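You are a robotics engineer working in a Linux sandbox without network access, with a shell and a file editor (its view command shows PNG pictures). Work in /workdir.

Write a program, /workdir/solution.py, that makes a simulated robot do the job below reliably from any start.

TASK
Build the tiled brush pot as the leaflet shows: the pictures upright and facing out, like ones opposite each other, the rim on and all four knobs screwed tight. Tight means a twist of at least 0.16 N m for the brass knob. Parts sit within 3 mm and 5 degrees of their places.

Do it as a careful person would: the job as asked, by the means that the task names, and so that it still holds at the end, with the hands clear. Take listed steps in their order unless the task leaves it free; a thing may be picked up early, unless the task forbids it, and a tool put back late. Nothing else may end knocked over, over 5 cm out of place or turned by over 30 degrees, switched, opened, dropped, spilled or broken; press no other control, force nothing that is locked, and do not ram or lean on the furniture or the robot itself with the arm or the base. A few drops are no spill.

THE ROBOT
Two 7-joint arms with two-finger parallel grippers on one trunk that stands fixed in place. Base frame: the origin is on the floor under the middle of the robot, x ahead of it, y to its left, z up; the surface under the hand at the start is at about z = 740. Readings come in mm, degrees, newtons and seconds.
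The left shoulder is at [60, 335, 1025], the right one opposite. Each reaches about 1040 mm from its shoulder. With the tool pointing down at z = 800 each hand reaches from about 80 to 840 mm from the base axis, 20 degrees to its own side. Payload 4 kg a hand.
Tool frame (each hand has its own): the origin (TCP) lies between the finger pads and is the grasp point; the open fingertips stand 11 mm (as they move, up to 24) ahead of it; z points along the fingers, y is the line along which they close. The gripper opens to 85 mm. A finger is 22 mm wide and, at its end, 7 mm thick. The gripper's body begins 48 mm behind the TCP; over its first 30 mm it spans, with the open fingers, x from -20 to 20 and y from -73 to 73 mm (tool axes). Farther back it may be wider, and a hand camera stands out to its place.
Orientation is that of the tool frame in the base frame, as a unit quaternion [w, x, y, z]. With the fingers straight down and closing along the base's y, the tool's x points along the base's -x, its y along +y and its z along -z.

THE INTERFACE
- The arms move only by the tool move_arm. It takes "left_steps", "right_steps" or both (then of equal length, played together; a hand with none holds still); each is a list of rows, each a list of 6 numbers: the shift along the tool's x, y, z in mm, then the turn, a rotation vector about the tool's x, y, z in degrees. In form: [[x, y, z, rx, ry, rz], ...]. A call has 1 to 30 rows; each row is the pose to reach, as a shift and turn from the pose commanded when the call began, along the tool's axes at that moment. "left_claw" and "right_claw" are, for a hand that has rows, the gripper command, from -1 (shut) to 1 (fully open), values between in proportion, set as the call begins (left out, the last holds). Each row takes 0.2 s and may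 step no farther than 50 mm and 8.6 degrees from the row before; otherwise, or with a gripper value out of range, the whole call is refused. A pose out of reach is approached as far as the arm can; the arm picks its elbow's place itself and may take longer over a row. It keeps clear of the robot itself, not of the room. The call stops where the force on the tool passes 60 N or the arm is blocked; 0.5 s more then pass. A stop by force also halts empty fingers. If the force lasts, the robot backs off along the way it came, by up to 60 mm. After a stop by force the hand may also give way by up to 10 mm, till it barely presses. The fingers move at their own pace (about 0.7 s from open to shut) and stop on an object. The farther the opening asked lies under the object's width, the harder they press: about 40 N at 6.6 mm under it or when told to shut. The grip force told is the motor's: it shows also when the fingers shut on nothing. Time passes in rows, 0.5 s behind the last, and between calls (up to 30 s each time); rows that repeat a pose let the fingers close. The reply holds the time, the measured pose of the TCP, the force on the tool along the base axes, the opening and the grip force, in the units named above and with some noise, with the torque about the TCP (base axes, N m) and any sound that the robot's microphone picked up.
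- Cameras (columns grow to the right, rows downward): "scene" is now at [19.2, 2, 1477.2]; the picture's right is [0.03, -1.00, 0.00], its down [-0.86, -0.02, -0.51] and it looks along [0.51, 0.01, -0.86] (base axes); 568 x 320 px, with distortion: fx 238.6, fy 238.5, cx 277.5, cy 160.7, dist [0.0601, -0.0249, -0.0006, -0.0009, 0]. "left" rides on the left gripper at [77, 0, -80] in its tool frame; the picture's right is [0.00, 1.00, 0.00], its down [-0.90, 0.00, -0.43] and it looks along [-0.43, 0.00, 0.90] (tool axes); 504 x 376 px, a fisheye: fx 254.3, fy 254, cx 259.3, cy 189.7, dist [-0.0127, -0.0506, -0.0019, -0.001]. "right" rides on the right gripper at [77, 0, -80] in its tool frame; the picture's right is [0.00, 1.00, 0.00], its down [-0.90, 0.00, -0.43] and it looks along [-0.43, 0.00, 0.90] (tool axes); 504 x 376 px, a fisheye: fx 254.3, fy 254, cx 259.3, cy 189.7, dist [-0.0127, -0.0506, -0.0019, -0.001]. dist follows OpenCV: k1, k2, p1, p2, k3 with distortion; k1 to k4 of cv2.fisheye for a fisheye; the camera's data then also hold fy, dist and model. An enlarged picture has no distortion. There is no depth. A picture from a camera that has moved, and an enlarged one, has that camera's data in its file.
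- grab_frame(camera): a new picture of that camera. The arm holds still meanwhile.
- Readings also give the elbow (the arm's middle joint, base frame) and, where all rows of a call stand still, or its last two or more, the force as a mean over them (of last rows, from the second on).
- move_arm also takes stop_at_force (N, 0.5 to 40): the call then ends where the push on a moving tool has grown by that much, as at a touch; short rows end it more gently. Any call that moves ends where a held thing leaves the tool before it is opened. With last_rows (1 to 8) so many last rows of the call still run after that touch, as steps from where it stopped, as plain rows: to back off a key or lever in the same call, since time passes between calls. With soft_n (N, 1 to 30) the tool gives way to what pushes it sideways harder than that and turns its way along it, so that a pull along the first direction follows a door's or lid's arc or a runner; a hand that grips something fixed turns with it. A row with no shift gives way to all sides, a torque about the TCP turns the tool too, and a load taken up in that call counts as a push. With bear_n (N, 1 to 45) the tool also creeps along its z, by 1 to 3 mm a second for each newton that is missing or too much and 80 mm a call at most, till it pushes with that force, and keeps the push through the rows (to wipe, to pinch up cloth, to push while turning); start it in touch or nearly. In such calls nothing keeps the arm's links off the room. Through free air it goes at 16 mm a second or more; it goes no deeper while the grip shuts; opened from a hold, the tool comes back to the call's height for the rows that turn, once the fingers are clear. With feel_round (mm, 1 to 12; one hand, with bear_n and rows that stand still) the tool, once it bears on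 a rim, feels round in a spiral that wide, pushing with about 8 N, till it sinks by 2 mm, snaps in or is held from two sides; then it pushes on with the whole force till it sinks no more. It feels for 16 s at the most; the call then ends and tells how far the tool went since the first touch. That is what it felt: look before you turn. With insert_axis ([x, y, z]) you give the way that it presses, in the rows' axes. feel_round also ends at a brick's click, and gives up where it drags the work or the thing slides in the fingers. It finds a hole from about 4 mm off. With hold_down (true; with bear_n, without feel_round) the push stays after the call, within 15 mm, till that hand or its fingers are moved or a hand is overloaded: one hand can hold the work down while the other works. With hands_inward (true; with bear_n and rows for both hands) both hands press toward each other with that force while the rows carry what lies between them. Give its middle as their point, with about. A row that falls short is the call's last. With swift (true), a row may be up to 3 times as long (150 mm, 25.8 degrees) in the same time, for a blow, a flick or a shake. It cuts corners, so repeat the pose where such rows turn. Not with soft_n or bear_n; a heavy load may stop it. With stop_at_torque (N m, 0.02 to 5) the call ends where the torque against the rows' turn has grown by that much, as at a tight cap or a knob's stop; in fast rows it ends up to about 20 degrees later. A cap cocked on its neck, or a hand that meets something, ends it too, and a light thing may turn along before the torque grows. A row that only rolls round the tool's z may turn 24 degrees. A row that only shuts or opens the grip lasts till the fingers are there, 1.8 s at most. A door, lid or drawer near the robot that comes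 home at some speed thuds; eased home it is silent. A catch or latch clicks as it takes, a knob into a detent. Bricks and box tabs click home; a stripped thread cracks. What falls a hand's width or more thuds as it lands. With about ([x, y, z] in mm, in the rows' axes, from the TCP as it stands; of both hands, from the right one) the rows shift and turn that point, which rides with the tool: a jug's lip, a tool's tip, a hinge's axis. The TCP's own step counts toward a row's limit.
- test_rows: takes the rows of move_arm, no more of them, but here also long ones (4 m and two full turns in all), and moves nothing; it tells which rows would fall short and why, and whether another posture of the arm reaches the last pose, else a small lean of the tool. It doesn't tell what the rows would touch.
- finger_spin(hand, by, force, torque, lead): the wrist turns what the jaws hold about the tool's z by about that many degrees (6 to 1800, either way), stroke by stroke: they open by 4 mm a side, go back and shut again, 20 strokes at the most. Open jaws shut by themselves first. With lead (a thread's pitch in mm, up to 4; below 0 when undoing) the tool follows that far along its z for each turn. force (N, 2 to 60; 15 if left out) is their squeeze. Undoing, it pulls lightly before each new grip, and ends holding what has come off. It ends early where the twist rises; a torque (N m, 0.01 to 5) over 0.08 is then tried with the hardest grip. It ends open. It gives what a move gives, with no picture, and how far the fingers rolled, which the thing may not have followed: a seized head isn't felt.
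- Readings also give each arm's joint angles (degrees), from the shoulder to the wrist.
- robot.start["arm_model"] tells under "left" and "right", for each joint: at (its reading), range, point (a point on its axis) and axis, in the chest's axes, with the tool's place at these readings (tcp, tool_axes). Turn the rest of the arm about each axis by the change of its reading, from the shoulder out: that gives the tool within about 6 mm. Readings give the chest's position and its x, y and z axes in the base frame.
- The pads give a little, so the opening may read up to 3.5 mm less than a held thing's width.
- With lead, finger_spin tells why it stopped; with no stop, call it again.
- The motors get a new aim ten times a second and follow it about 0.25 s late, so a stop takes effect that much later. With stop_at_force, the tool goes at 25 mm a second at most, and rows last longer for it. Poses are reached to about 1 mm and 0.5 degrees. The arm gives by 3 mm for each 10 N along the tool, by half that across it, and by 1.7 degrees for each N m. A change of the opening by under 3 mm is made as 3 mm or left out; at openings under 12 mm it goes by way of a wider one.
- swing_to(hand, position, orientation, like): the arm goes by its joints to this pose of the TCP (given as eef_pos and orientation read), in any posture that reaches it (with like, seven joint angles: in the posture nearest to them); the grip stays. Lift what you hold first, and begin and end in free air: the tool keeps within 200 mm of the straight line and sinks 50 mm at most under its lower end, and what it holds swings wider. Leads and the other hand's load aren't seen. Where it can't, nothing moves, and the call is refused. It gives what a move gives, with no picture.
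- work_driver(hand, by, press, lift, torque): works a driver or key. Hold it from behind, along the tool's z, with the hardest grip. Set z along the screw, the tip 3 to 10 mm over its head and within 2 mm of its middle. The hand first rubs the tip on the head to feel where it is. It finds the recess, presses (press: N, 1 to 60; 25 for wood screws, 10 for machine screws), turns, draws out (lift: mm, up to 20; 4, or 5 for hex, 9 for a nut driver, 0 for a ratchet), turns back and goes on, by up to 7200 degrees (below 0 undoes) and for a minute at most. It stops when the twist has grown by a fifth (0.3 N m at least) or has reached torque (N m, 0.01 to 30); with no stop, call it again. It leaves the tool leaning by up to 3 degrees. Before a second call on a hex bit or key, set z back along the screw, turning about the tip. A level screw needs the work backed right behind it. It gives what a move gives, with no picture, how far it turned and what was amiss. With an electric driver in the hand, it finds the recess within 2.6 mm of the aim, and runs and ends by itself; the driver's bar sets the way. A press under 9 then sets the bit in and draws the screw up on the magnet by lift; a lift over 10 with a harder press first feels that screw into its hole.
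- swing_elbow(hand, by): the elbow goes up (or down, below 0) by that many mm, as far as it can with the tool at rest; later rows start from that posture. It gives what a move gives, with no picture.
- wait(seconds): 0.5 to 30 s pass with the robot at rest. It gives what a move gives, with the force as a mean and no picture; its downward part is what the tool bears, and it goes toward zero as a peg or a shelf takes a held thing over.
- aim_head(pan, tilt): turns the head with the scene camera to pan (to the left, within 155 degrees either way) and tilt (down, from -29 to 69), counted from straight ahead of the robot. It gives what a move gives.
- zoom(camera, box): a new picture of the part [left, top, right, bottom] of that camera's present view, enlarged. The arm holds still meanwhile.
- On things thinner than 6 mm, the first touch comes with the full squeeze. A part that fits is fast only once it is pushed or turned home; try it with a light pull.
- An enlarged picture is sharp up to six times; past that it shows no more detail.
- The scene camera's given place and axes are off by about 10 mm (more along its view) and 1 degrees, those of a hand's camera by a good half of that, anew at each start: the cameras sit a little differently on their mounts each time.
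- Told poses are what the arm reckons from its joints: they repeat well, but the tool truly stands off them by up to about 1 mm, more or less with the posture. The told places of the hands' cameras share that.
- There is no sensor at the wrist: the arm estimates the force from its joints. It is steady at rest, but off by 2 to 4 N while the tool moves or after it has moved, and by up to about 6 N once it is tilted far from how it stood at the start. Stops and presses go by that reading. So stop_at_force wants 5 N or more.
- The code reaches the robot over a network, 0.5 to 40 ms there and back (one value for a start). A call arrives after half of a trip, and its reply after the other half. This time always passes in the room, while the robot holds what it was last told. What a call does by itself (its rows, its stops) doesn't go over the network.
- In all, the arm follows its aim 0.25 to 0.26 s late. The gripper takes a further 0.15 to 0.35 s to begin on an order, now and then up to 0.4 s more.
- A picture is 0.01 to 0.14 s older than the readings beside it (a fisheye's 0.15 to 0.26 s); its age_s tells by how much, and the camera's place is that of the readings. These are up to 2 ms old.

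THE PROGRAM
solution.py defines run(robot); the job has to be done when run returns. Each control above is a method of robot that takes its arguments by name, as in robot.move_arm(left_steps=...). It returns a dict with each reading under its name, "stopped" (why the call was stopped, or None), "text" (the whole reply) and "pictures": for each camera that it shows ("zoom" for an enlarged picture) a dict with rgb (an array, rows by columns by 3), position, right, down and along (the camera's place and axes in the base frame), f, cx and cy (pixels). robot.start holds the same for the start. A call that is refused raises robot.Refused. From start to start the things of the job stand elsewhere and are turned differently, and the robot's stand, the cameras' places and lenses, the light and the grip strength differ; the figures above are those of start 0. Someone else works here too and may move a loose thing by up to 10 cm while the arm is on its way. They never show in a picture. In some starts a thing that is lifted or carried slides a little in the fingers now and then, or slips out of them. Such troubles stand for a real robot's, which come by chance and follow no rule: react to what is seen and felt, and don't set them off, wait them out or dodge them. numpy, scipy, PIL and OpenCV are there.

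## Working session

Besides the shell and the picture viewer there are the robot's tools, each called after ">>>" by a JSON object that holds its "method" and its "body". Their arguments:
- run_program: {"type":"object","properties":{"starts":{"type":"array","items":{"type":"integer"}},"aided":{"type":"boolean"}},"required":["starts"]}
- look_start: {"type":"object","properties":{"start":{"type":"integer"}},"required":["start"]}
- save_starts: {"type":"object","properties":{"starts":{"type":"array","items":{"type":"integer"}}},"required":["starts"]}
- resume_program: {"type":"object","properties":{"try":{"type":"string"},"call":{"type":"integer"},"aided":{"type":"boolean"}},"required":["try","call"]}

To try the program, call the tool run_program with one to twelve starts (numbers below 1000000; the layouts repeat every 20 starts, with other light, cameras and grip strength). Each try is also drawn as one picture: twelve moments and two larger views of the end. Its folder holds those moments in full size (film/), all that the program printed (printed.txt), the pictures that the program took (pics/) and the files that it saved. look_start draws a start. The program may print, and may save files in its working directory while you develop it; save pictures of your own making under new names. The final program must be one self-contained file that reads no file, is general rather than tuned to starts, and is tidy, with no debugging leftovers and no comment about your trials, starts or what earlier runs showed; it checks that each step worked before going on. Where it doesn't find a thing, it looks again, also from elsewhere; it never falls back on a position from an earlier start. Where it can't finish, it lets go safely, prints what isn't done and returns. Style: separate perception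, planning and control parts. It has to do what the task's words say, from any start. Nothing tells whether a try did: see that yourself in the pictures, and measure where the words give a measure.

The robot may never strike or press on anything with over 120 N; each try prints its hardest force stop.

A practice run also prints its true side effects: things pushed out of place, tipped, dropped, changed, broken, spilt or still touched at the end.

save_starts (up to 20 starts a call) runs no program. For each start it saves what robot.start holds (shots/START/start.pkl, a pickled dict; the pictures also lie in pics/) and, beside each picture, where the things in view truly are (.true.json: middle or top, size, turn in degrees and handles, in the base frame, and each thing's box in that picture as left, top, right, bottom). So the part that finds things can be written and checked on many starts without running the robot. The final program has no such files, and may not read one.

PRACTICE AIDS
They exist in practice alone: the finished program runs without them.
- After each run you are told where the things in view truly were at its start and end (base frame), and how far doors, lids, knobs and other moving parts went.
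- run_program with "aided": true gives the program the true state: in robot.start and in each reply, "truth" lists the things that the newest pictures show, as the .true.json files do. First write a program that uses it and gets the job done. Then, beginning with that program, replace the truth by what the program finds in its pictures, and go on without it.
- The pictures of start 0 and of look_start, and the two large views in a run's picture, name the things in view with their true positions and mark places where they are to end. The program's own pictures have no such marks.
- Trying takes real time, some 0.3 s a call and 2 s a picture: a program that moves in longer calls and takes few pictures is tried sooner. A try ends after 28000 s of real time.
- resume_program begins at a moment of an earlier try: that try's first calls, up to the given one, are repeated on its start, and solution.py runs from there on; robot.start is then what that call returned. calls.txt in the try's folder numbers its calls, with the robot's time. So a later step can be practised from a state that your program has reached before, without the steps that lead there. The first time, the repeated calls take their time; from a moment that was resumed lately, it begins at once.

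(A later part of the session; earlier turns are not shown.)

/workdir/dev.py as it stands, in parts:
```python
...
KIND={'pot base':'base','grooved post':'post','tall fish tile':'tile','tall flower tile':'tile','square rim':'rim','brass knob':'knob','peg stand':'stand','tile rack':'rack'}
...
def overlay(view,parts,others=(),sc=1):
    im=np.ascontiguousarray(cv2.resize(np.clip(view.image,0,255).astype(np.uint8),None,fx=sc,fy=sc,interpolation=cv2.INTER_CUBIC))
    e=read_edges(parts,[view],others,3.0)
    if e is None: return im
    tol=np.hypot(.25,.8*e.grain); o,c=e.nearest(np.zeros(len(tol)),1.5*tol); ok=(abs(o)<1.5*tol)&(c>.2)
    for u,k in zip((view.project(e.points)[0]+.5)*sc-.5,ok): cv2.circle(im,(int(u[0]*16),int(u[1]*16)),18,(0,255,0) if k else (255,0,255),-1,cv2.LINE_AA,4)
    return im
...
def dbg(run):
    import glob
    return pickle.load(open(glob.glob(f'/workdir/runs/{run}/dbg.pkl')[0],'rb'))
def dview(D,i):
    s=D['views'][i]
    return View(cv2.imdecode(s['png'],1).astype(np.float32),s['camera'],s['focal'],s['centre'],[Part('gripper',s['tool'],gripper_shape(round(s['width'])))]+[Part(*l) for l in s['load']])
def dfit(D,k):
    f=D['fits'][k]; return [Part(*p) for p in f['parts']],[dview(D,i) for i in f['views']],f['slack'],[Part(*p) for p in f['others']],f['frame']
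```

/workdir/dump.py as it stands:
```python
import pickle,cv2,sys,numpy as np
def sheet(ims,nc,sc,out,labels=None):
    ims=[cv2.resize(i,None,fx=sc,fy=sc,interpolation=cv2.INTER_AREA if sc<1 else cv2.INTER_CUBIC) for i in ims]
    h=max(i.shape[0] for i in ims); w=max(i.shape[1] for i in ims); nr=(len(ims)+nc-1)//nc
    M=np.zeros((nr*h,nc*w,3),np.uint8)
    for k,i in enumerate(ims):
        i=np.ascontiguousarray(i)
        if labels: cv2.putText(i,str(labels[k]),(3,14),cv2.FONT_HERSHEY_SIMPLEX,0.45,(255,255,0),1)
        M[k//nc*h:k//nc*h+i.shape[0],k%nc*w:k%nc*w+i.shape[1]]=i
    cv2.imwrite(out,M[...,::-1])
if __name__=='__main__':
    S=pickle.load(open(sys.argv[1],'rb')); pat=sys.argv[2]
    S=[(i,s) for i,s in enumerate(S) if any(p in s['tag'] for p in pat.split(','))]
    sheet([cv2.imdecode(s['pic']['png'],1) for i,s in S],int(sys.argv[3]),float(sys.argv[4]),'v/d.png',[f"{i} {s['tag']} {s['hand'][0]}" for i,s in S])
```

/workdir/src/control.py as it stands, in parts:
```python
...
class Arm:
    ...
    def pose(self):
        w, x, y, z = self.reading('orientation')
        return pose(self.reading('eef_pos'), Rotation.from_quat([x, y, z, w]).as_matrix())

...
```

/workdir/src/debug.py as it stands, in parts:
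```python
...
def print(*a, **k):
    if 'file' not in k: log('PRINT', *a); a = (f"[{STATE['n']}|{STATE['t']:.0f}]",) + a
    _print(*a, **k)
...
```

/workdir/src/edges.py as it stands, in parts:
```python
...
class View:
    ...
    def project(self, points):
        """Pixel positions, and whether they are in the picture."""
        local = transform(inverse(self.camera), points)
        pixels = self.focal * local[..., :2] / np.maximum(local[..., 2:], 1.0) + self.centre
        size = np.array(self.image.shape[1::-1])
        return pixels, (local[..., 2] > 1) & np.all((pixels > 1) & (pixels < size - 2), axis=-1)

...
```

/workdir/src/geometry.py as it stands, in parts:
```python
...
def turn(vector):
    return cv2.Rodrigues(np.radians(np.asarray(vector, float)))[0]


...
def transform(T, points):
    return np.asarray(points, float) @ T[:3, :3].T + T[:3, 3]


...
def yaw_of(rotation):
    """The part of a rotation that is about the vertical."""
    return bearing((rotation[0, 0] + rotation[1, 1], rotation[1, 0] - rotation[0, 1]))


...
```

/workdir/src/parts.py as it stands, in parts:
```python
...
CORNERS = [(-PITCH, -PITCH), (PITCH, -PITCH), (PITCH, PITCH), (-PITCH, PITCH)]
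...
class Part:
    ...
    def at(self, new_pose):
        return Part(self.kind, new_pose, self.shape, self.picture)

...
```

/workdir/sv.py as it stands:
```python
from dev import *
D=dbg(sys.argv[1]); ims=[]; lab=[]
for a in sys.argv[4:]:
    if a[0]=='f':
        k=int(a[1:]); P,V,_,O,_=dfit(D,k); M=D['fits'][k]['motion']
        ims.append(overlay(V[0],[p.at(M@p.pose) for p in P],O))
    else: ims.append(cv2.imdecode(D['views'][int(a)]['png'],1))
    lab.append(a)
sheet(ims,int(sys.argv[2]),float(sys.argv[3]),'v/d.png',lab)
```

```bash
cd /workdir; sed -n '/^\[17[0-9]|/,$p' runs/014_start2/log.txt | cut -c1-250 | head -130
```

```text
[170|274]   fit#63 follow_pot basex5 v43x1 s0.38 n906 d[ 0.6 -2.   0. ] r[ 0.  -0.  -0.2] vs truth [ 1.  -0.4  0.8] yaw -179.9
[170|274]   fit#64 follow_pot basex1 v43x1 s0.49 n283 d[ 0.5 -0.2  0.6] r[ 0.  -0.1 -0.1] vs truth [ 1.5 -0.6  1.4] yaw 180.0
[171|274]   fit#65 check_load tilex1 v44x1 s0.47 n93 d[ 1.  -0.9 -0.8] r[ 0.1  0.1 -0.2] vs truth [ 1.2 -0.7  0.5] yaw 0.4
[171|274]   fit#66 check_load tilex1 v44x1 s0.48 n94 d[ 1.1 -0.9 -0.7] r[ 0.1  0.1 -0.2] vs truth [ 1.3 -0.7  0.6] yaw 0.4
[172|275]       move_a r 1 {} [434.   96.6 984.2] F [ 0.6 -2.4 -1.8] w 6.8 j [ 69  42  43  64 -27  83 -64] Mz 0.21  | tile [  0.   -0.6 -44.2] z891 y146 t0 base[-124.0]
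[173|277]       move_a r 5 {} [433.5  96.1 953.2] F [-0.6  2.2 -2. ] w 6.8 j [ 70  43  43  68 -28  77 -63] Mz 0.18  | tile [  0.5  -0.1 -44.2] z859 y146 t0 base[-124.0]
[174|277]       move_a r 1 {} [433.6  97.2 954.5] F [-0.1  1.1 -2.2] w 6.8 j [ 70  43  43  68 -28  78 -63] Mz 0.19  | tile [  0.4  -0.2 -43.5] z861 y146 t0 base[-124.0]
[175|278]       move_a r 1 {} [432.9  96.  954. ] F [-0.4  1.1 -1.9] w 6.8 j [ 69  43  42  68 -28  78 -63] Mz 0.21  | tile [  0.1   0.  -44. ] z860 y146 t0 base[-124.0]
[176|279]       move_a r 1 {} [432.6  96.9 953.7] F [ 0.2 -0.1 -2.5] w 6.8 j [ 69  43  42  68 -28  78 -63] Mz 0.2  | tile [  0.4   0.1 -43.7] z860 y146 t0 base[-124.0]
[176|279]    homed [-0.9  0.5 -0.3] ang [ 0.   0.1 -0.2]
[177|280]       move_a r 6 {'stop_at_force': 6.0} [433.8  96.6 944.2] F [-0.1 -0.5 -0.5] w 6.8 j [ 69  43  42  69 -28  77 -63] Mz 0.05  | tile [  0.2  -0.6 -44.2] z851 y146 t0 base[-124.0]
[178|285]       move_a r 18 {'stop_at_force': 6.0} [433.6  96.2 860.2] F [-0.3 -1.5 -0.6] w 6.8 j [ 69  48  40  76 -32  66 -59] Mz 0.13  | tile [ -0.6  -0.2 -44.2] z767 y146 t0 base[-124.0]
[179|287]       move_a r 9 {'stop_at_force': 6.0} [433.8  96.6 850.7] F [ 0.1 -1.8  1.6] w 6.8 j [ 69  49  40  77 -32  64 -59] Mz 0.09 STOP | tile [  0.2  -0.6 -43.7] z757 y146 t0 base[-124.0]
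[180|288]       move_a r 4 {'stop_at_force': 6.0} [433.5  96.3 850.7] F [ 1.  -2.8  0.4] w 6.8 j [ 69  49  40  77 -32  64 -59] Mz 0.08 STOP | tile [  0.5  -0.3 -43.7] z757 y146 t0 base[-124.0]
[180|288] GAP tile True 0.3 1
[181|290]       move_a r 1 {'right_claw': -0.2941176470588235} [434.1  96.6 850.8] F [ 0.4 -2.6 -1. ] w 30.0 j [ 69  49  40  77 -32  65 -59] Mz 0.13  | tile [ -0.1  -0.6 -43.8] z757 y146 t0 base[-124.0]
[182|292]       move_a r 6 {} [434.1  96.4 904.7] F [ 0.  -0.8 -1.1] w 30.0 j [ 69  45  41  73 -29  71 -62] Mz 0.17  
[183|292]   fit#67 mount tilex1 v45x1 s0.49 n70 d[ 0.4 -0.1  0.3] r[0.1 0.1 0.4] vs truth [ 0.9 -0.5 -0. ] yaw 0.4
[183|292] < mount 
[183|292] < do_step 
[183|292] > do_step ('tile', 'fish', [3])
[183|292] > pick ('right', 'tile', array([ 491.1, -231.8,  752.1]), 3, 'tilt', 0)
[184|292]       move_a r 1 {} [434.2  96.7 934.8] F [ 1.2 -1.8 -1.6] w 30.0 j [ 69  44  41  70 -28  75 -63] Mz 0.15  
[185|297]       move_a r 20 {} [ 490.5 -232.   935.2] F [-0.2 -0.6 -0.5] w 30.0 j [21 24 12 97 -6 58 92] Mz 0.19  
[186|298]       move_a r 5 {} [ 491.  -231.7  897.4] F [-1.1 -2.3 -0.7] w 30.0 j [ 22  27  13 100  -7  52  93] Mz 0.22  
[187|298]   fit#68 locate tilex1 v46x1 s0.43 n125 d[-1.1 -1.7  0.7] r[0.1 0.1 0.3] vs truth [-0.2 -0.5  0.1] yaw 0.7
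[187|298]   fit#69 locate tilex1 v46x1 s0.44 n125 d[0.  0.  0.1] r[ 0. -0. -0.] vs truth [-0.2 -0.4  0.2] yaw 0.7
[188|299]       move_a r 1 {} [ 490.1 -233.2  883.9] F [ 2.4 -1.1  0. ] w 30.0 j [ 21  28  13 102  -8  50  94] Mz 0.16  
[189|302]       move_a r 9 {'stop_at_force': 8.0} [ 489.5 -233.2  844.8] F [ 1.1 -2.   0.7] w 30.0 j [ 20  32  11 104  -9  43  95] Mz 0.28  | tile [  0.5   0.2 -42.8] z752 y-81 t0 base[-124.0]
[190|303]       move_a r 1 {'right_claw': -1.0} [ 489.5 -233.2  844.9] F [ 1.1 -2.1  0.8] w 6.8 j [ 20  32  11 104  -9  43  95] Mz 0.28  | tile [ -0.5   0.2 -42.9] z752 y-80 t0 base[-124.0]
[191|304]       move_a r 5 {} [ 489.2 -233.   885.6] F [ 1.3 -0.5 -2.6] w 6.8 j [ 20  28  12 102  -7  50  94] Mz 0.16  | tile [ -0.2   0.  -43.6] z793 y-80 t0 base[-124.0]
[191|304] < pick True
[191|304] > mount 
[192|306]       move_a r 4 {} [ 489.2 -233.3  997.6] F [-0.4 -2.  -2. ] w 6.8 j [22 20 14 91 -5 69 92] Mz 0.13  | tile [ -0.2   0.3 -43.6] z905 y-80 t0 base[-124.0]
[193|308]       move_a r 8 {} [384.1  21.9 995.6] F [ 0.5 -1.8 -1.2] w 6.8 j [45 25 -2 83  0 71 98] Mz 0.07  | tile [ -0.1   0.1 -42.6] z903 y-34 t0 base[-124.0]
[194|309]       move_a r 3 {} [384.4  20.9 983.6] F [ 1.7 -0.2 -2.6] w 6.8 j [45 26 -2 84  1 69 98] Mz 0.16  | tile [ -0.4   0.1 -43.6] z890 y-34 t0 base[-124.0]
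[195|309]   fit#70 follow_pot basex6 v47x1 s0.36 n887 d[-1.1  0.2  0.3] r[0.  0.1 0.1] vs truth [ 0.4 -0.4  1.7] yaw -180.0
[195|309]   fit#71 follow_pot basex1 v47x1 s0.51 n257 d[-0.4 -0.2  0. ] r[ 0.   0.1 -0. ] vs truth [ 0.  -0.6  1.7] yaw -180.0
[196|309]   fit#72 check_load tilex1 v48x1 s0.48 n95 d[ 0.2 -0.7 -2.7] r[0.1 0.2 0.4] vs truth [ 0.9 -1.2 -1.8] yaw 0.2
[196|309]   fit#73 check_load tilex1 v48x1 s0.53 n90 d[ 1.2 -1.1 -4.4] r[0.5 1.1 0.3] vs truth [ 1.8 -1.6 -3.6] yaw 0.2
[197|310]       move_a r 1 {} [381.9  21.4 985.2] F [ 1.2 -1.7 -1.6] w 6.8 j [45 25 -2 85  1 68 97] Mz 0.16  | tile [  0.1  -0.4 -43.2] z892 y-34 t1 base[-124.0]
[198|311]       move_a r 4 {} [382.9  21.8 955.8] F [-0.4 -1.5 -0.3] w 6.8 j [45 27 -2 87  1 64 97] Mz 0.24  | tile [  0.1   0.2 -42.8] z863 y-34 t0 base[-124.0]
[198|311]    homed [0.4 0.1 0. ] ang [ 0.1  0.2 -0.3]
[199|313]       move_a r 7 {'stop_at_force': 6.0} [382.4  22.7 949.7] F [ 1.1 -1.8  5. ] w 6.8 j [45 27 -3 88  1 63 97] Mz 0.11  | tile [ -0.4   0.3 -42.7] z857 y-34 t0 base[-124.0]
[200|314]       move_a r 19 {'stop_at_force': 6.0} [381.9  22.6 949.5] F [ 1.6 -1.8 -1.6] w 6.8 j [45 27 -3 88  1 63 97] Mz 0.12 STOP | tile [ -0.9   0.4 -43.5] z856 y-34 t1 base[-124.0]
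[201|314]   fit#74 check_load tilex1 v49x1 s0.45 n91 d[ 1.3 -0.1 -0.6] r[ 0.3 -0.1  0.2] vs truth [ 2.6 -1.2 -2.5] yaw 0.5
[201|314]   fit#75 check_load tilex1 v49x1 s0.51 n90 d[ 2.  -0.9  2.1] r[ 0.1 -0.9 -0.6] vs truth [ 3.3 -2.   0.2] yaw -0.3
[202|315]       move_a r 1 {} [381.9  23.  954.3] F [ 1.3 -1.2 -2.5] w 6.8 j [45 27 -2 88  1 64 96] Mz 0.08  | tile [ -0.9   0.  -43.3] z861 y-34 t1 base[-124.0]
[202|315] GAP tile False 104.3 1
[203|316]       move_a r 4 {} [382.2  21.5 986.4] F [ 1.9 -1.4 -1.9] w 6.8 j [45 25 -3 84  1 69 97] Mz 0.19  | tile [ -0.2   0.5 -43.4] z893 y-34 t1 base[-124.0]
[204|318]       move_a r 3 {} [380.8  22.7 983.8] F [ 1.7 -0.9 -0.9] w 6.8 j [44 26 -3 84  0 70 98] Mz 0.14  | tile [ -0.8   0.3 -42.8] z890 y-33 t2 base[-124.0]
[205|318]   fit#76 follow_pot basex6 v50x1 s0.37 n879 d[ 0.1  0.5 -0.1] r[-0.  0.  0.] vs truth [ 0.1 -0.1  1.6] yaw -179.9
[205|318]   fit#77 follow_pot basex1 v50x1 s0.50 n260 d[-0.2 -0.2 -0.2] r[-0.  0. -0.] vs truth [-0.1 -0.3  1.4] yaw -180.0
[206|318]   fit#78 check_load tilex1 v51x1 s0.45 n89 d[-0.2  0.2 -0.4] r[0.1 0.3 0.2] vs truth [ 2.2 -1.7 -0.9] yaw -0.7
[206|318]   fit#79 check_load tilex1 v51x1 s0.55 n89 d[-1.5  0.8 -3.4] r[0.7 2.7 0.6] vs truth [ 0.9 -1.2 -3.9] yaw -0.3
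[207|319]       move_a r 1 {} [380.1  22.7 986.6] F [ 1.1 -1.1 -2.5] w 6.8 j [46 25 -3 85  3 68 95] Mz 0.14  | tile [  0.9  -0.7 -42.6] z893 y-34 t1 base[-124.0]
[208|320]       move_a r 4 {} [380.9  22.4 956.3] F [ 0.5  0.8 -1.2] w 6.8 j [46 27 -3 88  3 64 94] Mz 0.14  | tile [  1.1  -0.4 -43.3] z863 y-34 t1 base[-124.0]
[209|321]       move_a r 1 {} [380.5  22.7 956.8] F [ 0.   1.3 -1.3] w 6.8 j [46 26 -3 88  3 64 94] Mz 0.14  | tile [  0.5  -0.7 -42.8] z864 y-34 t1 base[-124.0]
[209|321]    homed [ 0.  -0.3  0. ] ang [-0.   0.1 -0.2]
[210|323]       move_a r 7 {'stop_at_force': 6.0} [380.6  23.7 950.3] F [-0.4  0.5  0.7] w 6.8 j [46 27 -3 89  4 62 94] Mz 0.09 STOP | tile [  0.4  -0.7 -43.3] z857 y-34 t1 base[-124.0]
[211|324]       move_a r 3 {'stop_at_force': 6.0} [380.1  23.  950.1] F [0.4 0.4 5.3] w 6.8 j [46 27 -3 89  3 62 94] Mz 0.1  | tile [  0.9   0.  -43.1] z857 y-34 t1 base[-124.0]
[212|325]       move_a r 19 {'stop_at_force': 6.0} [380.1  23.2 949.4] F [-0.9 -0.6 -1.7] w 6.8 j [46 27 -3 89  3 62 94] Mz 0.18 STOP | tile [  0.9  -0.2 -42.4] z857 y-34 t1 base[-124.0]
[213|325]   fit#80 check_load tilex1 v52x1 s0.50 n89 d[ 1.1 -0.3  0.9] r[ 0.4 -0.6 -0.2] vs truth [ 2.9 -1.5 -3.3] yaw -0.2
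[213|325]   fit#81 check_load tilex1 v52x1 s0.51 n89 d[ 1.  -0.3  1.2] r[ 0.4 -0.7 -0.2] vs truth [ 2.8 -1.5 -3. ] yaw -0.3
[214|326]       move_a r 1 {} [380.2  23.7 955.1] F [-0.7 -1.6 -2.5] w 6.8 j [46 27 -3 88  3 64 94] Mz 0.15  | tile [ -0.2  -0.7 -43.1] z862 y-34 t1 base[-124.0]
[215|327]       move_a r 1 {} [378.9  23.9 953.1] F [ 0.3 -3.  -1.8] w 6.8 j [46 27 -3 88  3 64 94] Mz 0.19  | tile [  0.1  -0.9 -43.1] z860 y-34 t1 base[-124.0]
[216|327]       move_a r 1 {} [378.3  23.3 954.2] F [ 0.  -0.8 -1.3] w 6.8 j [46 27 -4 88  3 64 94] Mz 0.1  | tile [ -0.3  -0.3 -43.2] z861 y-34 t1 base[-124.0]
[217|328]       move_a r 1 {} [378.5  23.9 952.9] F [ 0.7 -1.4 -0.7] w 6.8 j [46 27 -4 88  3 64 94] Mz 0.23  | tile [ -0.5  -0.9 -42.9] z860 y-34 t1 base[-124.0]
[218|329]       move_a r 1 {} [378.3  24.9 953.2] F [ 1.  -1.  -1.8] w 6.8 j [46 27 -4 88  3 64 95] Mz 0.21  | tile [ -0.3   0.1 -42.2] z860 y-34 t1 base[-125.0]
[218|329]    homed [-0.6  1.  -0.2] ang [0.2 0.1 0.2]
[219|331]       move_a r 6 {'stop_at_force': 6.0} [379.2  24.9 949.2] F [ 0.   0.2 -0.4] w 6.8 j [46 27 -4 88  4 63 94] Mz 0.25 STOP | tile [  0.8   0.1 -43.2] z856 y-34 t1 base[-125.0]
[220|332]       move_a r 4 {'stop_at_force': 6.0} [379.6  25.6 949.1] F [-0.2 -0.3 -0.3] w 6.8 j [46 27 -4 88  3 64 94] Mz 0.13 STOP | tile [ -0.6  -0.6 -43.1] z856 y-34 t1 base[-125.0]
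[221|332]   fit#82 check_load tilex1 v53x1 s0.51 n89 d[-0.3 -0.1 -0. ] r[-0. -0. -0.] vs truth [ 3.3 -1.7 -2.6] yaw -0.3
[221|332]   fit#83 check_load tilex1 v53x1 s0.51 n89 d[-0.4 -0.1  0. ] r[-0. -0. -0.] vs truth [ 3.3 -1.7 -2.6] yaw -0.3
[222|333]       move_a r 1 {} [378.3  25.1 954.2] F [ 0.  -2.9 -3.5] w 6.8 j [46 27 -4 87  3 64 94] Mz 0.18  | tile [ -0.3  -0.1 -43.2] z861 y-34 t1 base[-125.0]
[223|334]       move_a r 1 {} [381.1  23.3 952.9] F [ 1.3 -1.3 -2. ] w 6.8 j [45 27 -4 88  3 64 95] Mz 0.26  | tile [ -0.1  -0.3 -42.9] z860 y-34 t1 base[-125.0]
[224|334]       move_a r 1 {} [381.2  22.1 953.6] F [ 1.4 -0.8 -2.8] w 6.8 j [45 27 -4 87  4 65 94] Mz 0.25  | tile [ -0.2  -1.1 -42.6] z861 y-34 t1 base[-125.0]
[225|335]       move_a r 1 {} [380.9  23.6 952.3] F [ 1.4 -0.7 -2.1] w 6.8 j [45 27 -4 88  4 63 94] Mz 0.23  | tile [  0.1  -0.6 -42.3] z860 y-34 t1 base[-125.0]
[226|336]       move_a r 1 {} [381.1  23.2 953.2] F [ 1.5 -1.2 -2.9] w 6.8 j [45 27 -4 88  3 64 94] Mz 0.17  | tile [ -0.1  -0.2 -43.2] z860 y-34 t1 base[-125.0]
[226|336]    homed [-0.1  0.5  0.1] ang [ 0.2  0.1 -0.3]
[227|338]       move_a r 7 {'stop_at_force': 6.0} [381.5  23.3 948.5] F [-0.2 -1.9 -0.9] w 6.8 j [45 27 -4 88  3 63 95] Mz 0.15 STOP | tile [ -0.5  -0.3 -42.5] z856 y-34 t1 base[-125.0]
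[228|339]       move_a r 4 {'stop_at_force': 6.0} [381.4  23.5 948. ] F [ 0.4 -2.5 -0.8] w 6.8 j [45 28 -4 88  4 64 94] Mz 0.1 STOP | tile [ -0.4  -0.5 -43. ] z855 y-34 t1 base[-125.0]
[229|339]   fit#84 check_load tilex1 v54x1 s0.47 n94 d[-1.6  0.6  0.4] r[ 0.5  1.5 -0.1] vs truth [ 1.4 -1.7 -2.3] yaw 0.1
[229|339]   fit#85 check_load tilex1 v54x1 s0.43 n92 d[ 0.6 -0.4  2.2] r[-0.4 -1.3 -0.4] vs truth [ 3.6 -2.6 -0.5] yaw -0.3
[230|340]       move_a r 1 {} [381.1  23.4 954.3] F [ 1.7 -0.1 -1.6] w 6.8 j [45 27 -4 87  4 65 94] Mz 0.07  | tile [ -0.1  -0.4 -43.3] z861 y-34 t1 base[-125.0]
[231|340]       move_a r 1 {} [381.   24.8 951.7] F [-0.4 -1.9 -1. ] w 6.8 j [46 27 -4 88  6 63 93] Mz 0.09  | tile [  1.   -0.8 -42.7] z858 y-33 t1 base[-125.0]
[231|340]    homed [ 0.4  0.  -0.2] ang [-0.2 -0.3  0. ]
[232|342]       move_a r 6 {'stop_at_force': 6.0} [381.2  25.4 948.7] F [-0.1 -0.6 -0.9] w 6.8 j [46 27 -4 89  6 62 93] Mz 0.1 STOP | tile [  1.8  -0.4 -42.7] z856 y-33 t1 base[-125.0]
[233|343]       move_a r 5 {'stop_at_force': 6.0} [381.2  25.  949. ] F [1.8 0.8 0.8] w 6.8 j [46 27 -4 88  5 63 93] Mz 0.12 STOP | tile [  0.8  -1.  -43. ] z856 y-33 t1 base[-125.0]
[234|343]   fit#86 check_load tilex1 v55x1 s0.46 n91 d[-0.2  0.6 -0.5] r[0.2 0.6 0.3] vs truth [ 1.2 -0.7 -2.8] yaw -0.0
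[234|343]   fit#87 check_load tilex1 v55x1 s0.44 n90 d[ 1.9 -0.2  1.1] r[-1.1 -2.9 -0. ] vs truth [ 3.2 -1.5 -1.2] yaw -0.3
[235|344]       move_a r 1 {} [380.8  24.2 954.2] F [ 0.7 -0.6 -1.1] w 6.8 j [46 27 -4 88  5 64 93] Mz 0.13  | tile [  0.2  -1.2 -43.2] z861 y-33 t1 base[-125.0]
[236|345]       move_a r 1 {} [379.3  22.4 952.6] F [ 1.5 -0.7 -2.3] w 6.8 j [47 26 -4 89  6 63 91] Mz 0.16  | tile [  1.7  -0.4 -42.6] z859 y-35 t1 base[-125.0]
[237|346]       move_a r 1 {} [380.4  21.5 953.3] F [ 0.4 -0.4 -2.4] w 6.8 j [46 26 -4 89  6 63 91] Mz 0.13  | tile [  1.6  -0.5 -42.3] z860 y-35 t1 base[-125.0]
[238|346]       move_a r 1 {} [379.4  22.6 952.9] F [ 0.2 -1.5 -1. ] w 6.8 j [47 27 -4 88  6 63 90] Mz 0.13  | tile [  1.6  -1.6 -42.9] z860 y-35 t1 base[-125.0]
[238|346]    homed [-0.2 -0.1 -0.1] ang [-0.3 -0.  -0.3]
[239|348]       move_a r 6 {'stop_at_force': 6.0} [379.1  23.2 948.2] F [-0.2 -1.1 -0.8] w 6.8 j [47 27 -4 89  6 62 90] Mz 0.12 STOP | tile [  1.9  -1.2 -42.2] z855 y-35 t2 base[-125.0]
[240|349]       move_a r 4 {'stop_at_force': 6.0} [379.   22.1 948.6] F [ 1.2 -0.9  0. ] w 6.8 j [47 27 -4 90  6 62 91] Mz 0.09 STOP | tile [  2.   -1.1 -42.6] z855 y-35 t2 base[-125.0]
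[241|349]   fit#88 check_load tilex1 v56x1 s0.43 n90 d[-0.6 -0.1 -0.9] r[0.1 0.6 0.1] vs truth [ 0.1 -0.6 -4.1] yaw 0.2
[241|349]   fit#89 check_load tilex1 v56x1 s0.44 n89 d[-0.  -0.2 -2.4] r[0.1 0.9 0.2] vs truth [ 0.7 -0.8 -5.6] yaw 0.2
[242|350]       move_a r 1 {} [378.5  21.5 952.5] F [-0.6 -1.7 -2.5] w 6.8 j [46 27 -4 89  6 63 91] Mz 0.06  | tile [  1.5  -1.5 -42.5] z860 y-35 t1 base[-125.0]
[242|350] GAP tile False 99.2 5
[243|351]       move_a r 4 {} [380.2  23.8 988.1] F [ 0.9 -0.9 -1.3] w 6.8 j [45 25 -5 84  4 69 94] Mz 0.2  | tile [  0.8  -0.8 -43.1] z895 y-34 t0 base[-125.0]
[243|351] PRINT Looking again: the tile does not go into its seat.
```

```bash
cd /workdir; python sv.py 014_start2 3 1.0 f76 50 f79 52 f82 56; grep -n "mount postx1\|GAP post" runs/014_start2/log.txt | cut -c1-200
```

```text
105:[79|140] GAP post True 0.0 1
108:[82|142]   fit#39 mount postx1 v29x1 s0.55 n195 d[-0.7  0.1  0.4] r[-0.1 -0.1 -0.2] vs truth [ 0.  -0.9  0.9] yaw -0.1
141:[104|178] GAP post True 0.7 1
144:[107|182]   fit#46 mount postx1 v33x1 s0.52 n125 d[ 0.5 -0.1  0.2] r[ 0.  0. -0.] vs truth [-0.   1.1  0.9] yaw 0.4
176:[128|210] GAP post True 0.7 1
179:[131|213]   fit#53 mount postx1 v37x1 s0.46 n166 d[-0.2  0.5  0.4] r[ 0.   0.  -0.3] vs truth [-0.6  0.6  0.7] yaw 0.1
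212:[153|244] GAP post True 1.4 1
215:[156|247]   fit#60 mount postx1 v41x1 s0.45 n168 d[ 0.3 -0.8  0. ] r[-0.3  0.1 -0.6] vs truth [0.3 0.2 0.8] yaw -0.3
```

View /workdir/v/d.png

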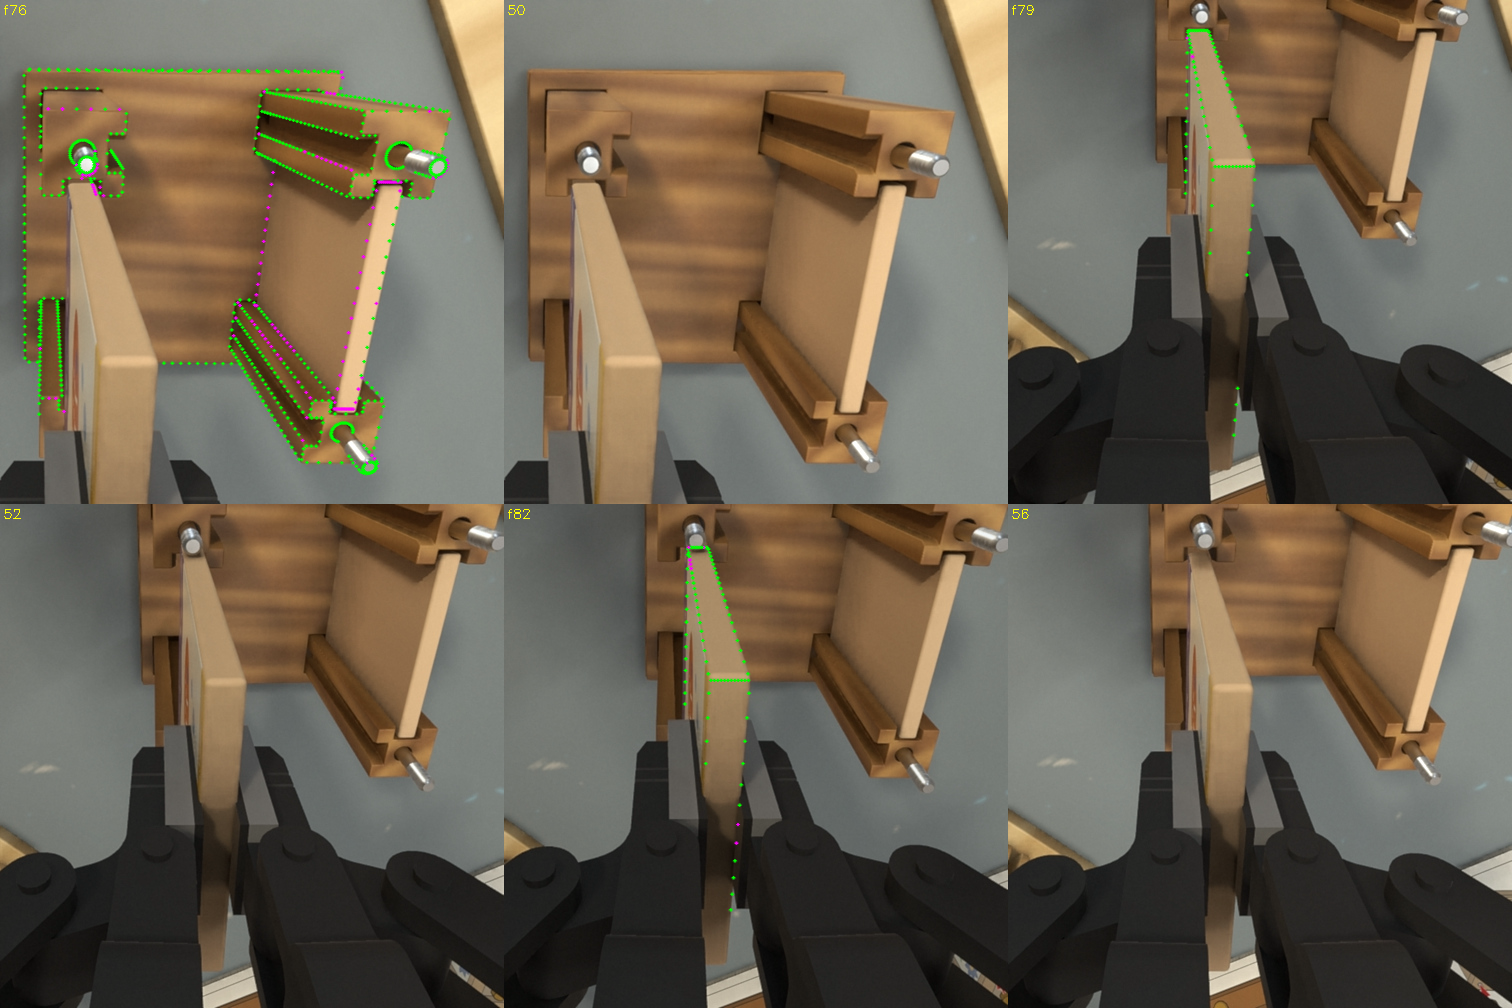

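```bash
cd /workdir; python - <<'E'
from dev import *
D=dbg('014_start2')
for t in D['views'][52]['truth']:
    if t['name'] in KIND and np.linalg.norm(t['centre'][:2]-(408,60))<90: print(t['name'],t['centre'],t['yaw'],t['tilt'],t['size'])
P,V,_,O,_=dfit(D,76); M=D['fits'][77]['motion']@D['fits'][76]['motion']; P=[p.at(M@p.pose) for p in P]
print(P[0].pose[:3,3],yaw_of(P[0].pose))
ims=[]
for i in (48,49,51,52,53,54,55,56):
    v=dview(D,i); v.hand=v.hand[:1]
    im=overlay(v,P[1:5],[],4)
    c=(v.project(transform(P[0].pose,[(-45,0,117)])+turn([0,0,-34])@(-38,0,0))[0][0]*4).astype(int)
    pts=[transform(P[0].pose,(x,y,117)) for x,y in CORNERS]; 
    px=[v.project(p[None])[0][0]*4 for p in pts]; c=min(px,key=lambda p:abs(p[0]-740)+abs(p[1]-200)).astype(int)
    y0=max(0,c[1]-150); ims.append(im[y0:y0+400,c[0]-200:c[0]+200])
sheet(ims,4,1,'v/d.png',[str(i) for i in (48,49,51,52,53,54,55,56)])
E
```

```text
Traceback (most recent call last):
  File "<stdin>", line 4, in <module>
TypeError: unsupported operand type(s) for -: 'list' and 'tuple'
```

View /workdir/v/d.png

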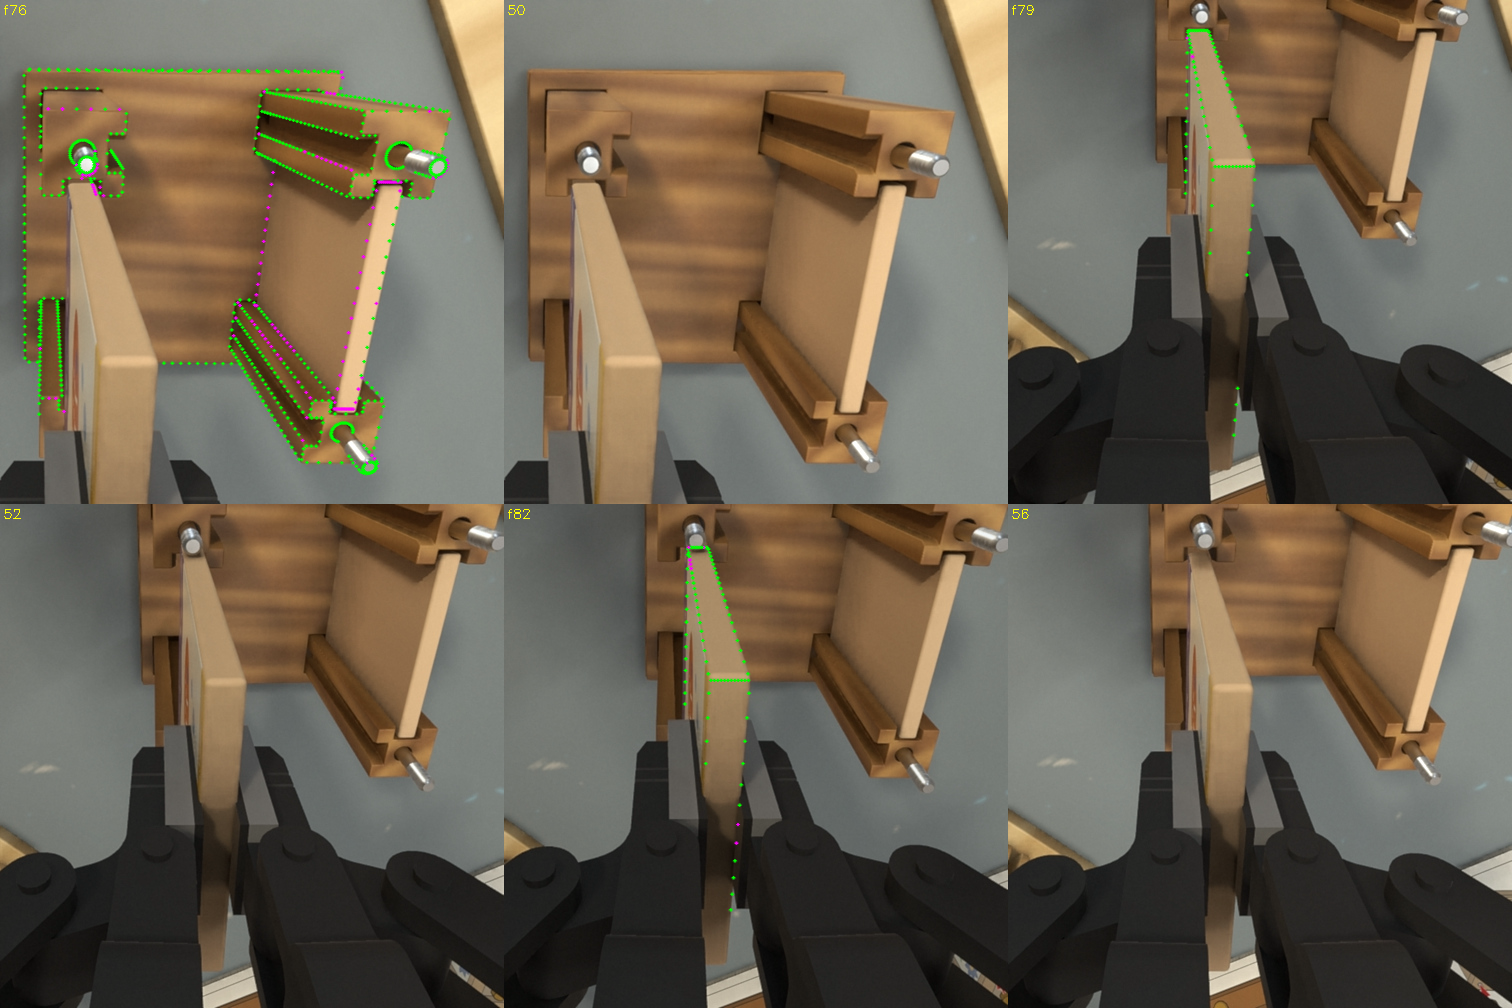

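```bash
cd /workdir; python - <<'E'
from dev import *
D=dbg('014_start2')
for t in D['views'][52]['truth']:
    if t['name'] in KIND and np.linalg.norm(np.array(t['centre'][:2])-(408,60))<90: print(t['name'],t['centre'],t['yaw'],t['tilt'],t['size'])
P,V,_,O,_=dfit(D,76); M=D['fits'][77]['motion']@D['fits'][76]['motion']; P=[p.at(M@p.pose) for p in P]
print(P[0].pose[:3,3],yaw_of(P[0].pose))
ims=[]
for i in (48,49,51,52,53,54,55,56):
    v=dview(D,i); v.hand=v.hand[:1]
    im=overlay(v,P[1:5],[],4)
    pts=[transform(P[0].pose,(x,y,117)) for x,y in CORNERS]; 
    px=[v.project(p[None])[0][0]*4 for p in pts]; c=min(px,key=lambda p:abs(p[0]-740)+abs(p[1]-200)).astype(int)
    y0=max(0,c[1]-150); ims.append(im[y0:y0+400,c[0]-200:c[0]+200])
sheet(ims,4,1,'v/d.png',[str(i) for i in (48,49,51,52,53,54,55,56)])
E
```

```text
pot base [408.0, 59.0, 809.0] -124.0 0 [130.0, 130.0, 139.0]
grooved post [420.0, -3.0, 804.0] 56.0 0 [24.0, 24.0, 105.0]
tall fish tile [434.0, 96.0, 807.0] 146.0 0 [75.0, 7.0, 99.0]
grooved post [346.0, 47.0, 804.0] -34.0 0 [24.0, 24.0, 105.0]
grooved post [396.0, 122.0, 804.0] -124.0 0 [24.0, 24.0, 105.0]
tall fish tile [381.0, 23.0, 907.0] -34.0 1 [75.0, 7.0, 99.0]
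grooved post [471.0, 71.0, 804.0] 146.0 0 [24.0, 24.0, 105.0]
[407.92  58.74 740.97] 56.02022321044325
```

View /workdir/v/d.png

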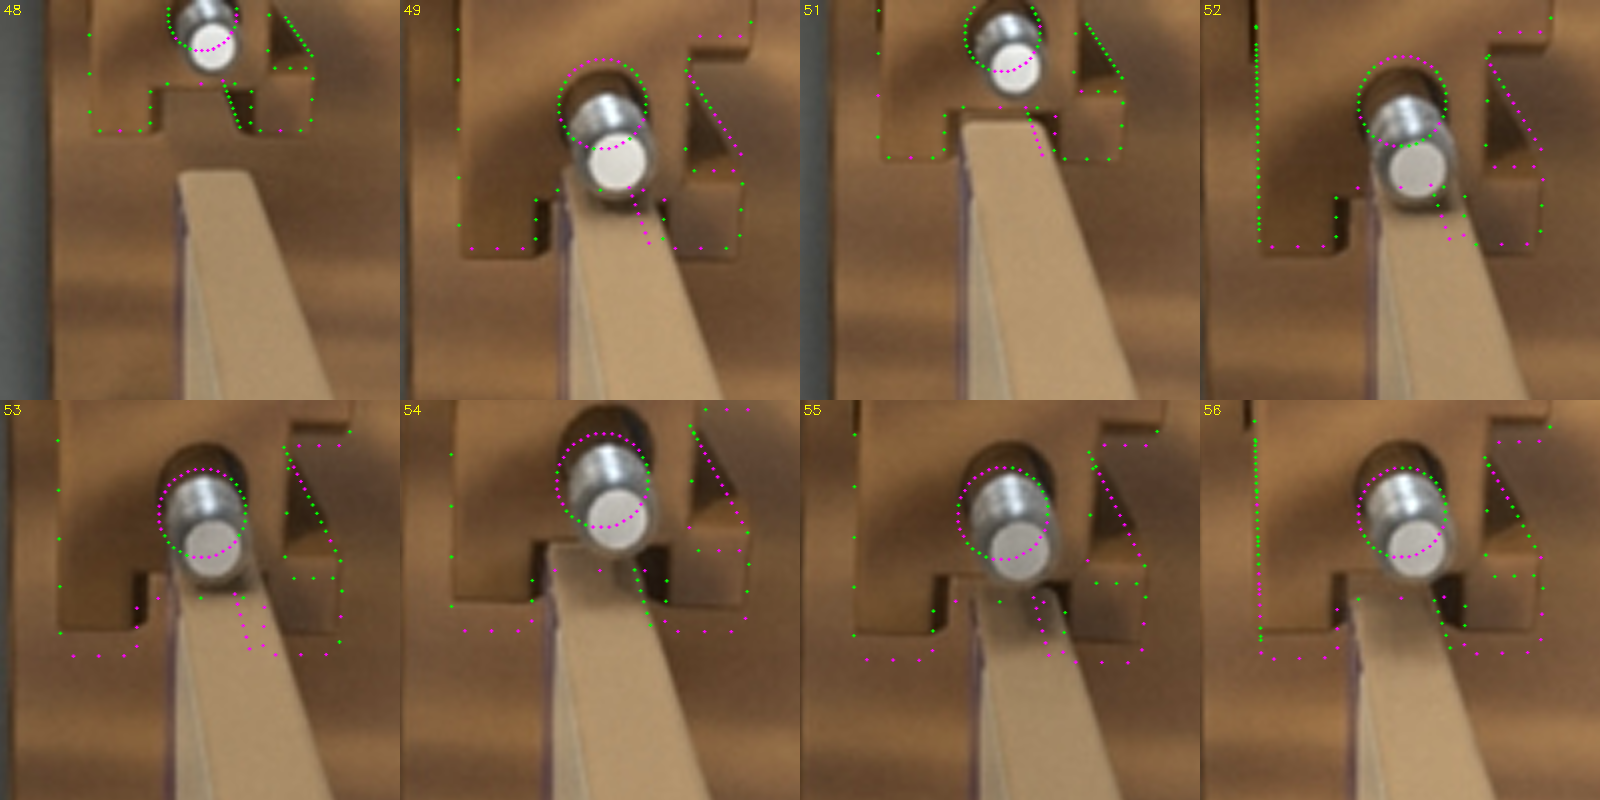

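```bash
cd /workdir; grep -n "PRINT" runs/014_start[345]/log.txt; awk -F'[][|]' '$2>=84 && $2<=97' runs/014_start4/log.txt | cut -c1-240; echo ......; awk -F'[][|]' '$2>=178 && $2<=191' runs/014_start4/log.txt | cut -c1-240
```

```text
runs/014_start3/log.txt:382:[275|422] PRINT Looking again: the fingers did not shut on the rim.
runs/014_start4/log.txt:128:[95|158] PRINT Looking again: the post slipped out of the fingers.
runs/014_start4/log.txt:266:[189|310] PRINT Looking again: the post slipped out of the fingers.
runs/014_start4/log.txt:324:[226|361] PRINT Looking again: no post part is to be seen.
runs/014_start5/log.txt:528:[359|649] PRINT Looking again: the knob is not on its rod.
runs/014_start5/log.txt:629:[434|743] PRINT Looking again: the knob does not go into its seat.
[84|136]       move_a l 6 {} [655.5 -38.4 894.1] F [ 1.5 -2.   0. ] w 46.1 j [24 52 -7 53 -3 61 37] Mz -0.28  
[85|136]   fit#39 mount postx1 v29x1 s0.42 n130 d[-0.1 -0.  -0.2] r[0.  0.1 0. ] vs truth [ 0.3 -0.8  1.3] yaw 0.1
[85|136] < mount 
[85|136] < do_step 
[85|136] > do_step ('post', None, [0, 2, 3])
[85|136] > pick ('right', 'post', array([473.6, 153.9, 752. ]), 0, 'tilt', 0)
[86|138]       move_a r 1 {'right_claw': 0.08235294117647052} [ 329.8 -519.  1084.8] F [-1.1 -0.4  1.5] w 46.4 j [-63   3 -30  95   2  80 143] Mz -0.02  
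[87|140]       move_a l 6 {} [ 653.8  -37.6 1084.9] F [ 1.1 -1.1  0.5] w 46.1 j [26 53 -7 16 -3 97 34] Mz -0.22  
[88|144]       move_a l 17 {} [ 329.6  519.3 1085.9] F [-0.5 -1.9  2.6] w 46.1 j [-33   2   1  96   0  80 145] Mz 0.0  
[89|149]       move_a r 19 {} [ 472.4  154.5 1086. ] F [-0.2 -1.2 -1. ] w 46.4 j [ 47  43  -6  34   5  94 -48] Mz 0.06  
[90|152]       move_a r 12 {} [472.7 153.8 897.6] F [ 0.5 -0.1 -0.2] w 46.4 j [ 46  52  -6  51   4  76 -48] Mz 0.06  
[91|152]   fit#40 locate postx1 v30x1 s0.60 n198 d[ 0.3 -1.1  0. ] r[ 0.   0.  -0.4] vs truth [ 0.8 -1.1  0.5] yaw -0.2
[91|152]   fit#41 locate postx1 v30x1 s0.60 n198 d[ 0. -0. -0.] r[-0. -0. -0.] vs truth [ 0.8 -1.1  0.5] yaw -0.2
[92|152]       move_a r 1 {} [474.1 153.2 883.6] F [-0.4  0.4  0.9] w 46.4 j [ 47  53  -5  53   5  74 -49] Mz 0.12  
[93|155]       move_a r 9 {'stop_at_force': 8.0} [474.1 152.7 845.7] F [-0.8  0.5  0.9] w 46.1 j [ 46  54  -5  56   5  68 -49] Mz 0.23  | post [ -1.1   1.3 -41.7] z752 y3 t0 base[25.0]
[94|156]       move_a r 1 {'right_claw': -1.0} [474.1 152.8 845.7] F [-0.8  0.5  0.9] w 24.1 j [ 46  54  -5  56   5  68 -49] Mz 0.24  | post [ -1.1   0.2 -40.7] z752 y3 t1 base[25.0]
[95|158]       move_a r 4 {} [474.2 152.7 880.7] F [-0.3 -0.4  1.2] w 0.0 j [ 46  52  -6  54   4  73 -48] Mz -0.05 STOP 
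[95|158]    ! move_arm ['stopped in row 4 (right hand): the held thing left the tool; the commanded pose is now the measured one']
[95|158] PRINT Looking again: the post slipped out of the fingers.
[95|158] > take_stock 
[96|160]       move_a r 7 {} [ 474.4  152.4 1085.9] F [-0.6 -1.1  0.3] w 0.0 j [ 47  44  -5  34   4  95 -47] Mz 0.1  
[97|166]       move_a r 25 {} [ 450.6 -379.4 1082.9] F [ 0.7 -0.2 -0.2] w 0.0 j [-34  14 -35  86   8  82 152] Mz 0.03  
......
[178|296]       move_a l 6 {} [617.6  41.7 899.2] F [-2.3  0.7 -0.7] w 46.1 j [ 26  50  -2  55   3  74 -53] Mz -0.08  
[179|296]   fit#80 mount postx1 v54x1 s0.51 n124 d[0.2 0.2 0.6] r[ 0.  -0.2 -0.1] vs truth [-0.2 -0.7  0.8] yaw -0.2
[179|296] < mount 
[179|296] < do_step 
[179|296] > do_step ('post', None, [3])
[179|296] > pick ('left', 'post', array([411.7, 150.3, 752.2]), 3, 'tilt', 0)
[180|297]       move_a l 1 {} [617.3  42.  928.4] F [-2.2 -0.9  1.6] w 46.1 j [ 26  49  -2  52   2  78 -53] Mz -0.11  
[181|299]       move_a l 7 {} [411.1 150.8 929.7] F [-1.1 -0.7  0.1] w 46.1 j [ 19  19  -9 106   3  54 -34] Mz 0.05  
[182|301]       move_a l 5 {} [412.  150.3 897.8] F [-0.8 -0.4  1.1] w 46.1 j [ 19  22  -9 108   4  49 -34] Mz 0.17  
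[183|301]   fit#81 locate postx1 v55x1 s0.62 n201 d[ 0.4 -1.2 -0. ] r[-0.1  0.1  0. ] vs truth [ 0.  -0.8  0.7] yaw 0.2
[183|301]   fit#82 locate postx1 v55x1 s0.62 n201 d[-0. -0.  0.] r[-0.  0.  0.] vs truth [ 0.  -0.8  0.7] yaw 0.2
[184|301]       move_a l 1 {} [412.2 148.9 883.5] F [-1.4  0.9  0.8] w 46.1 j [ 20  24  -8 109   5  46 -36] Mz -0.03  
[185|304]       move_a l 9 {'stop_at_force': 8.0} [411.4 149.4 845.8] F [-2.6 -1.4  2. ] w 46.1 j [ 20  28  -8 112   6  39 -35] Mz 0.01  | post [  0.6   0.6 -41.8] z752 y-87 t0 base[25.0]
[186|306]       move_a l 1 {'left_claw': -1.0} [411.4 149.4 845.9] F [-2.6 -1.2  2.1] w 24.1 j [ 20  28  -8 112   6  39 -35] Mz 0.0  | post [  0.6   0.6 -40.9] z752 y-87 t0 base[25.0]
[187|307]       move_a l 4 {} [411.4 149.2 881.4] F [-1.5 -0.9 -1.2] w 24.1 j [ 20  24  -9 110   5  45 -34] Mz 0.03  | post [  0.6   0.8 -41.4] z787 y-87 t0 base[25.0]
[187|307] < pick True
[187|307] > mount 
[188|308]       move_a l 4 {} [411.3 149.9 998.8] F [-2.2  0.4 -2.6] w 24.1 j [ 19  14  -9  98   2  66 -32] Mz 0.0  | post [  0.7   0.1 -41.8] z905 y-87 t0 base[25.0]
[189|310]       move_a l 6 {} [492.8  31.5 997.9] F [-2.7  0.1  1.6] w 0.0 j [ 30  32  -6  71   3  76 -56] Mz -0.12 STOP 
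[189|310]    ! move_arm ['heard: thud', 'stopped in row 5 (left hand): the held thing left the tool; the commanded pose is now the measured one']
[189|310] PRINT Looking again: the post slipped out of the fingers.
[189|310] > take_stock 
[190|311]       move_a l 4 {} [ 492.8   31.2 1085.4] F [-0.9 -1.  -1.1] w 0.0 j [ 31  30  -6  58   3  91 -56] Mz -0.11  
[191|317]       move_a l 27 {} [ 450.3  380.5 1085.3] F [ 0.1 -2.7  1.4] w 0.0 j [-30  13 -28  85   6  82 154] Mz 0.04  
```

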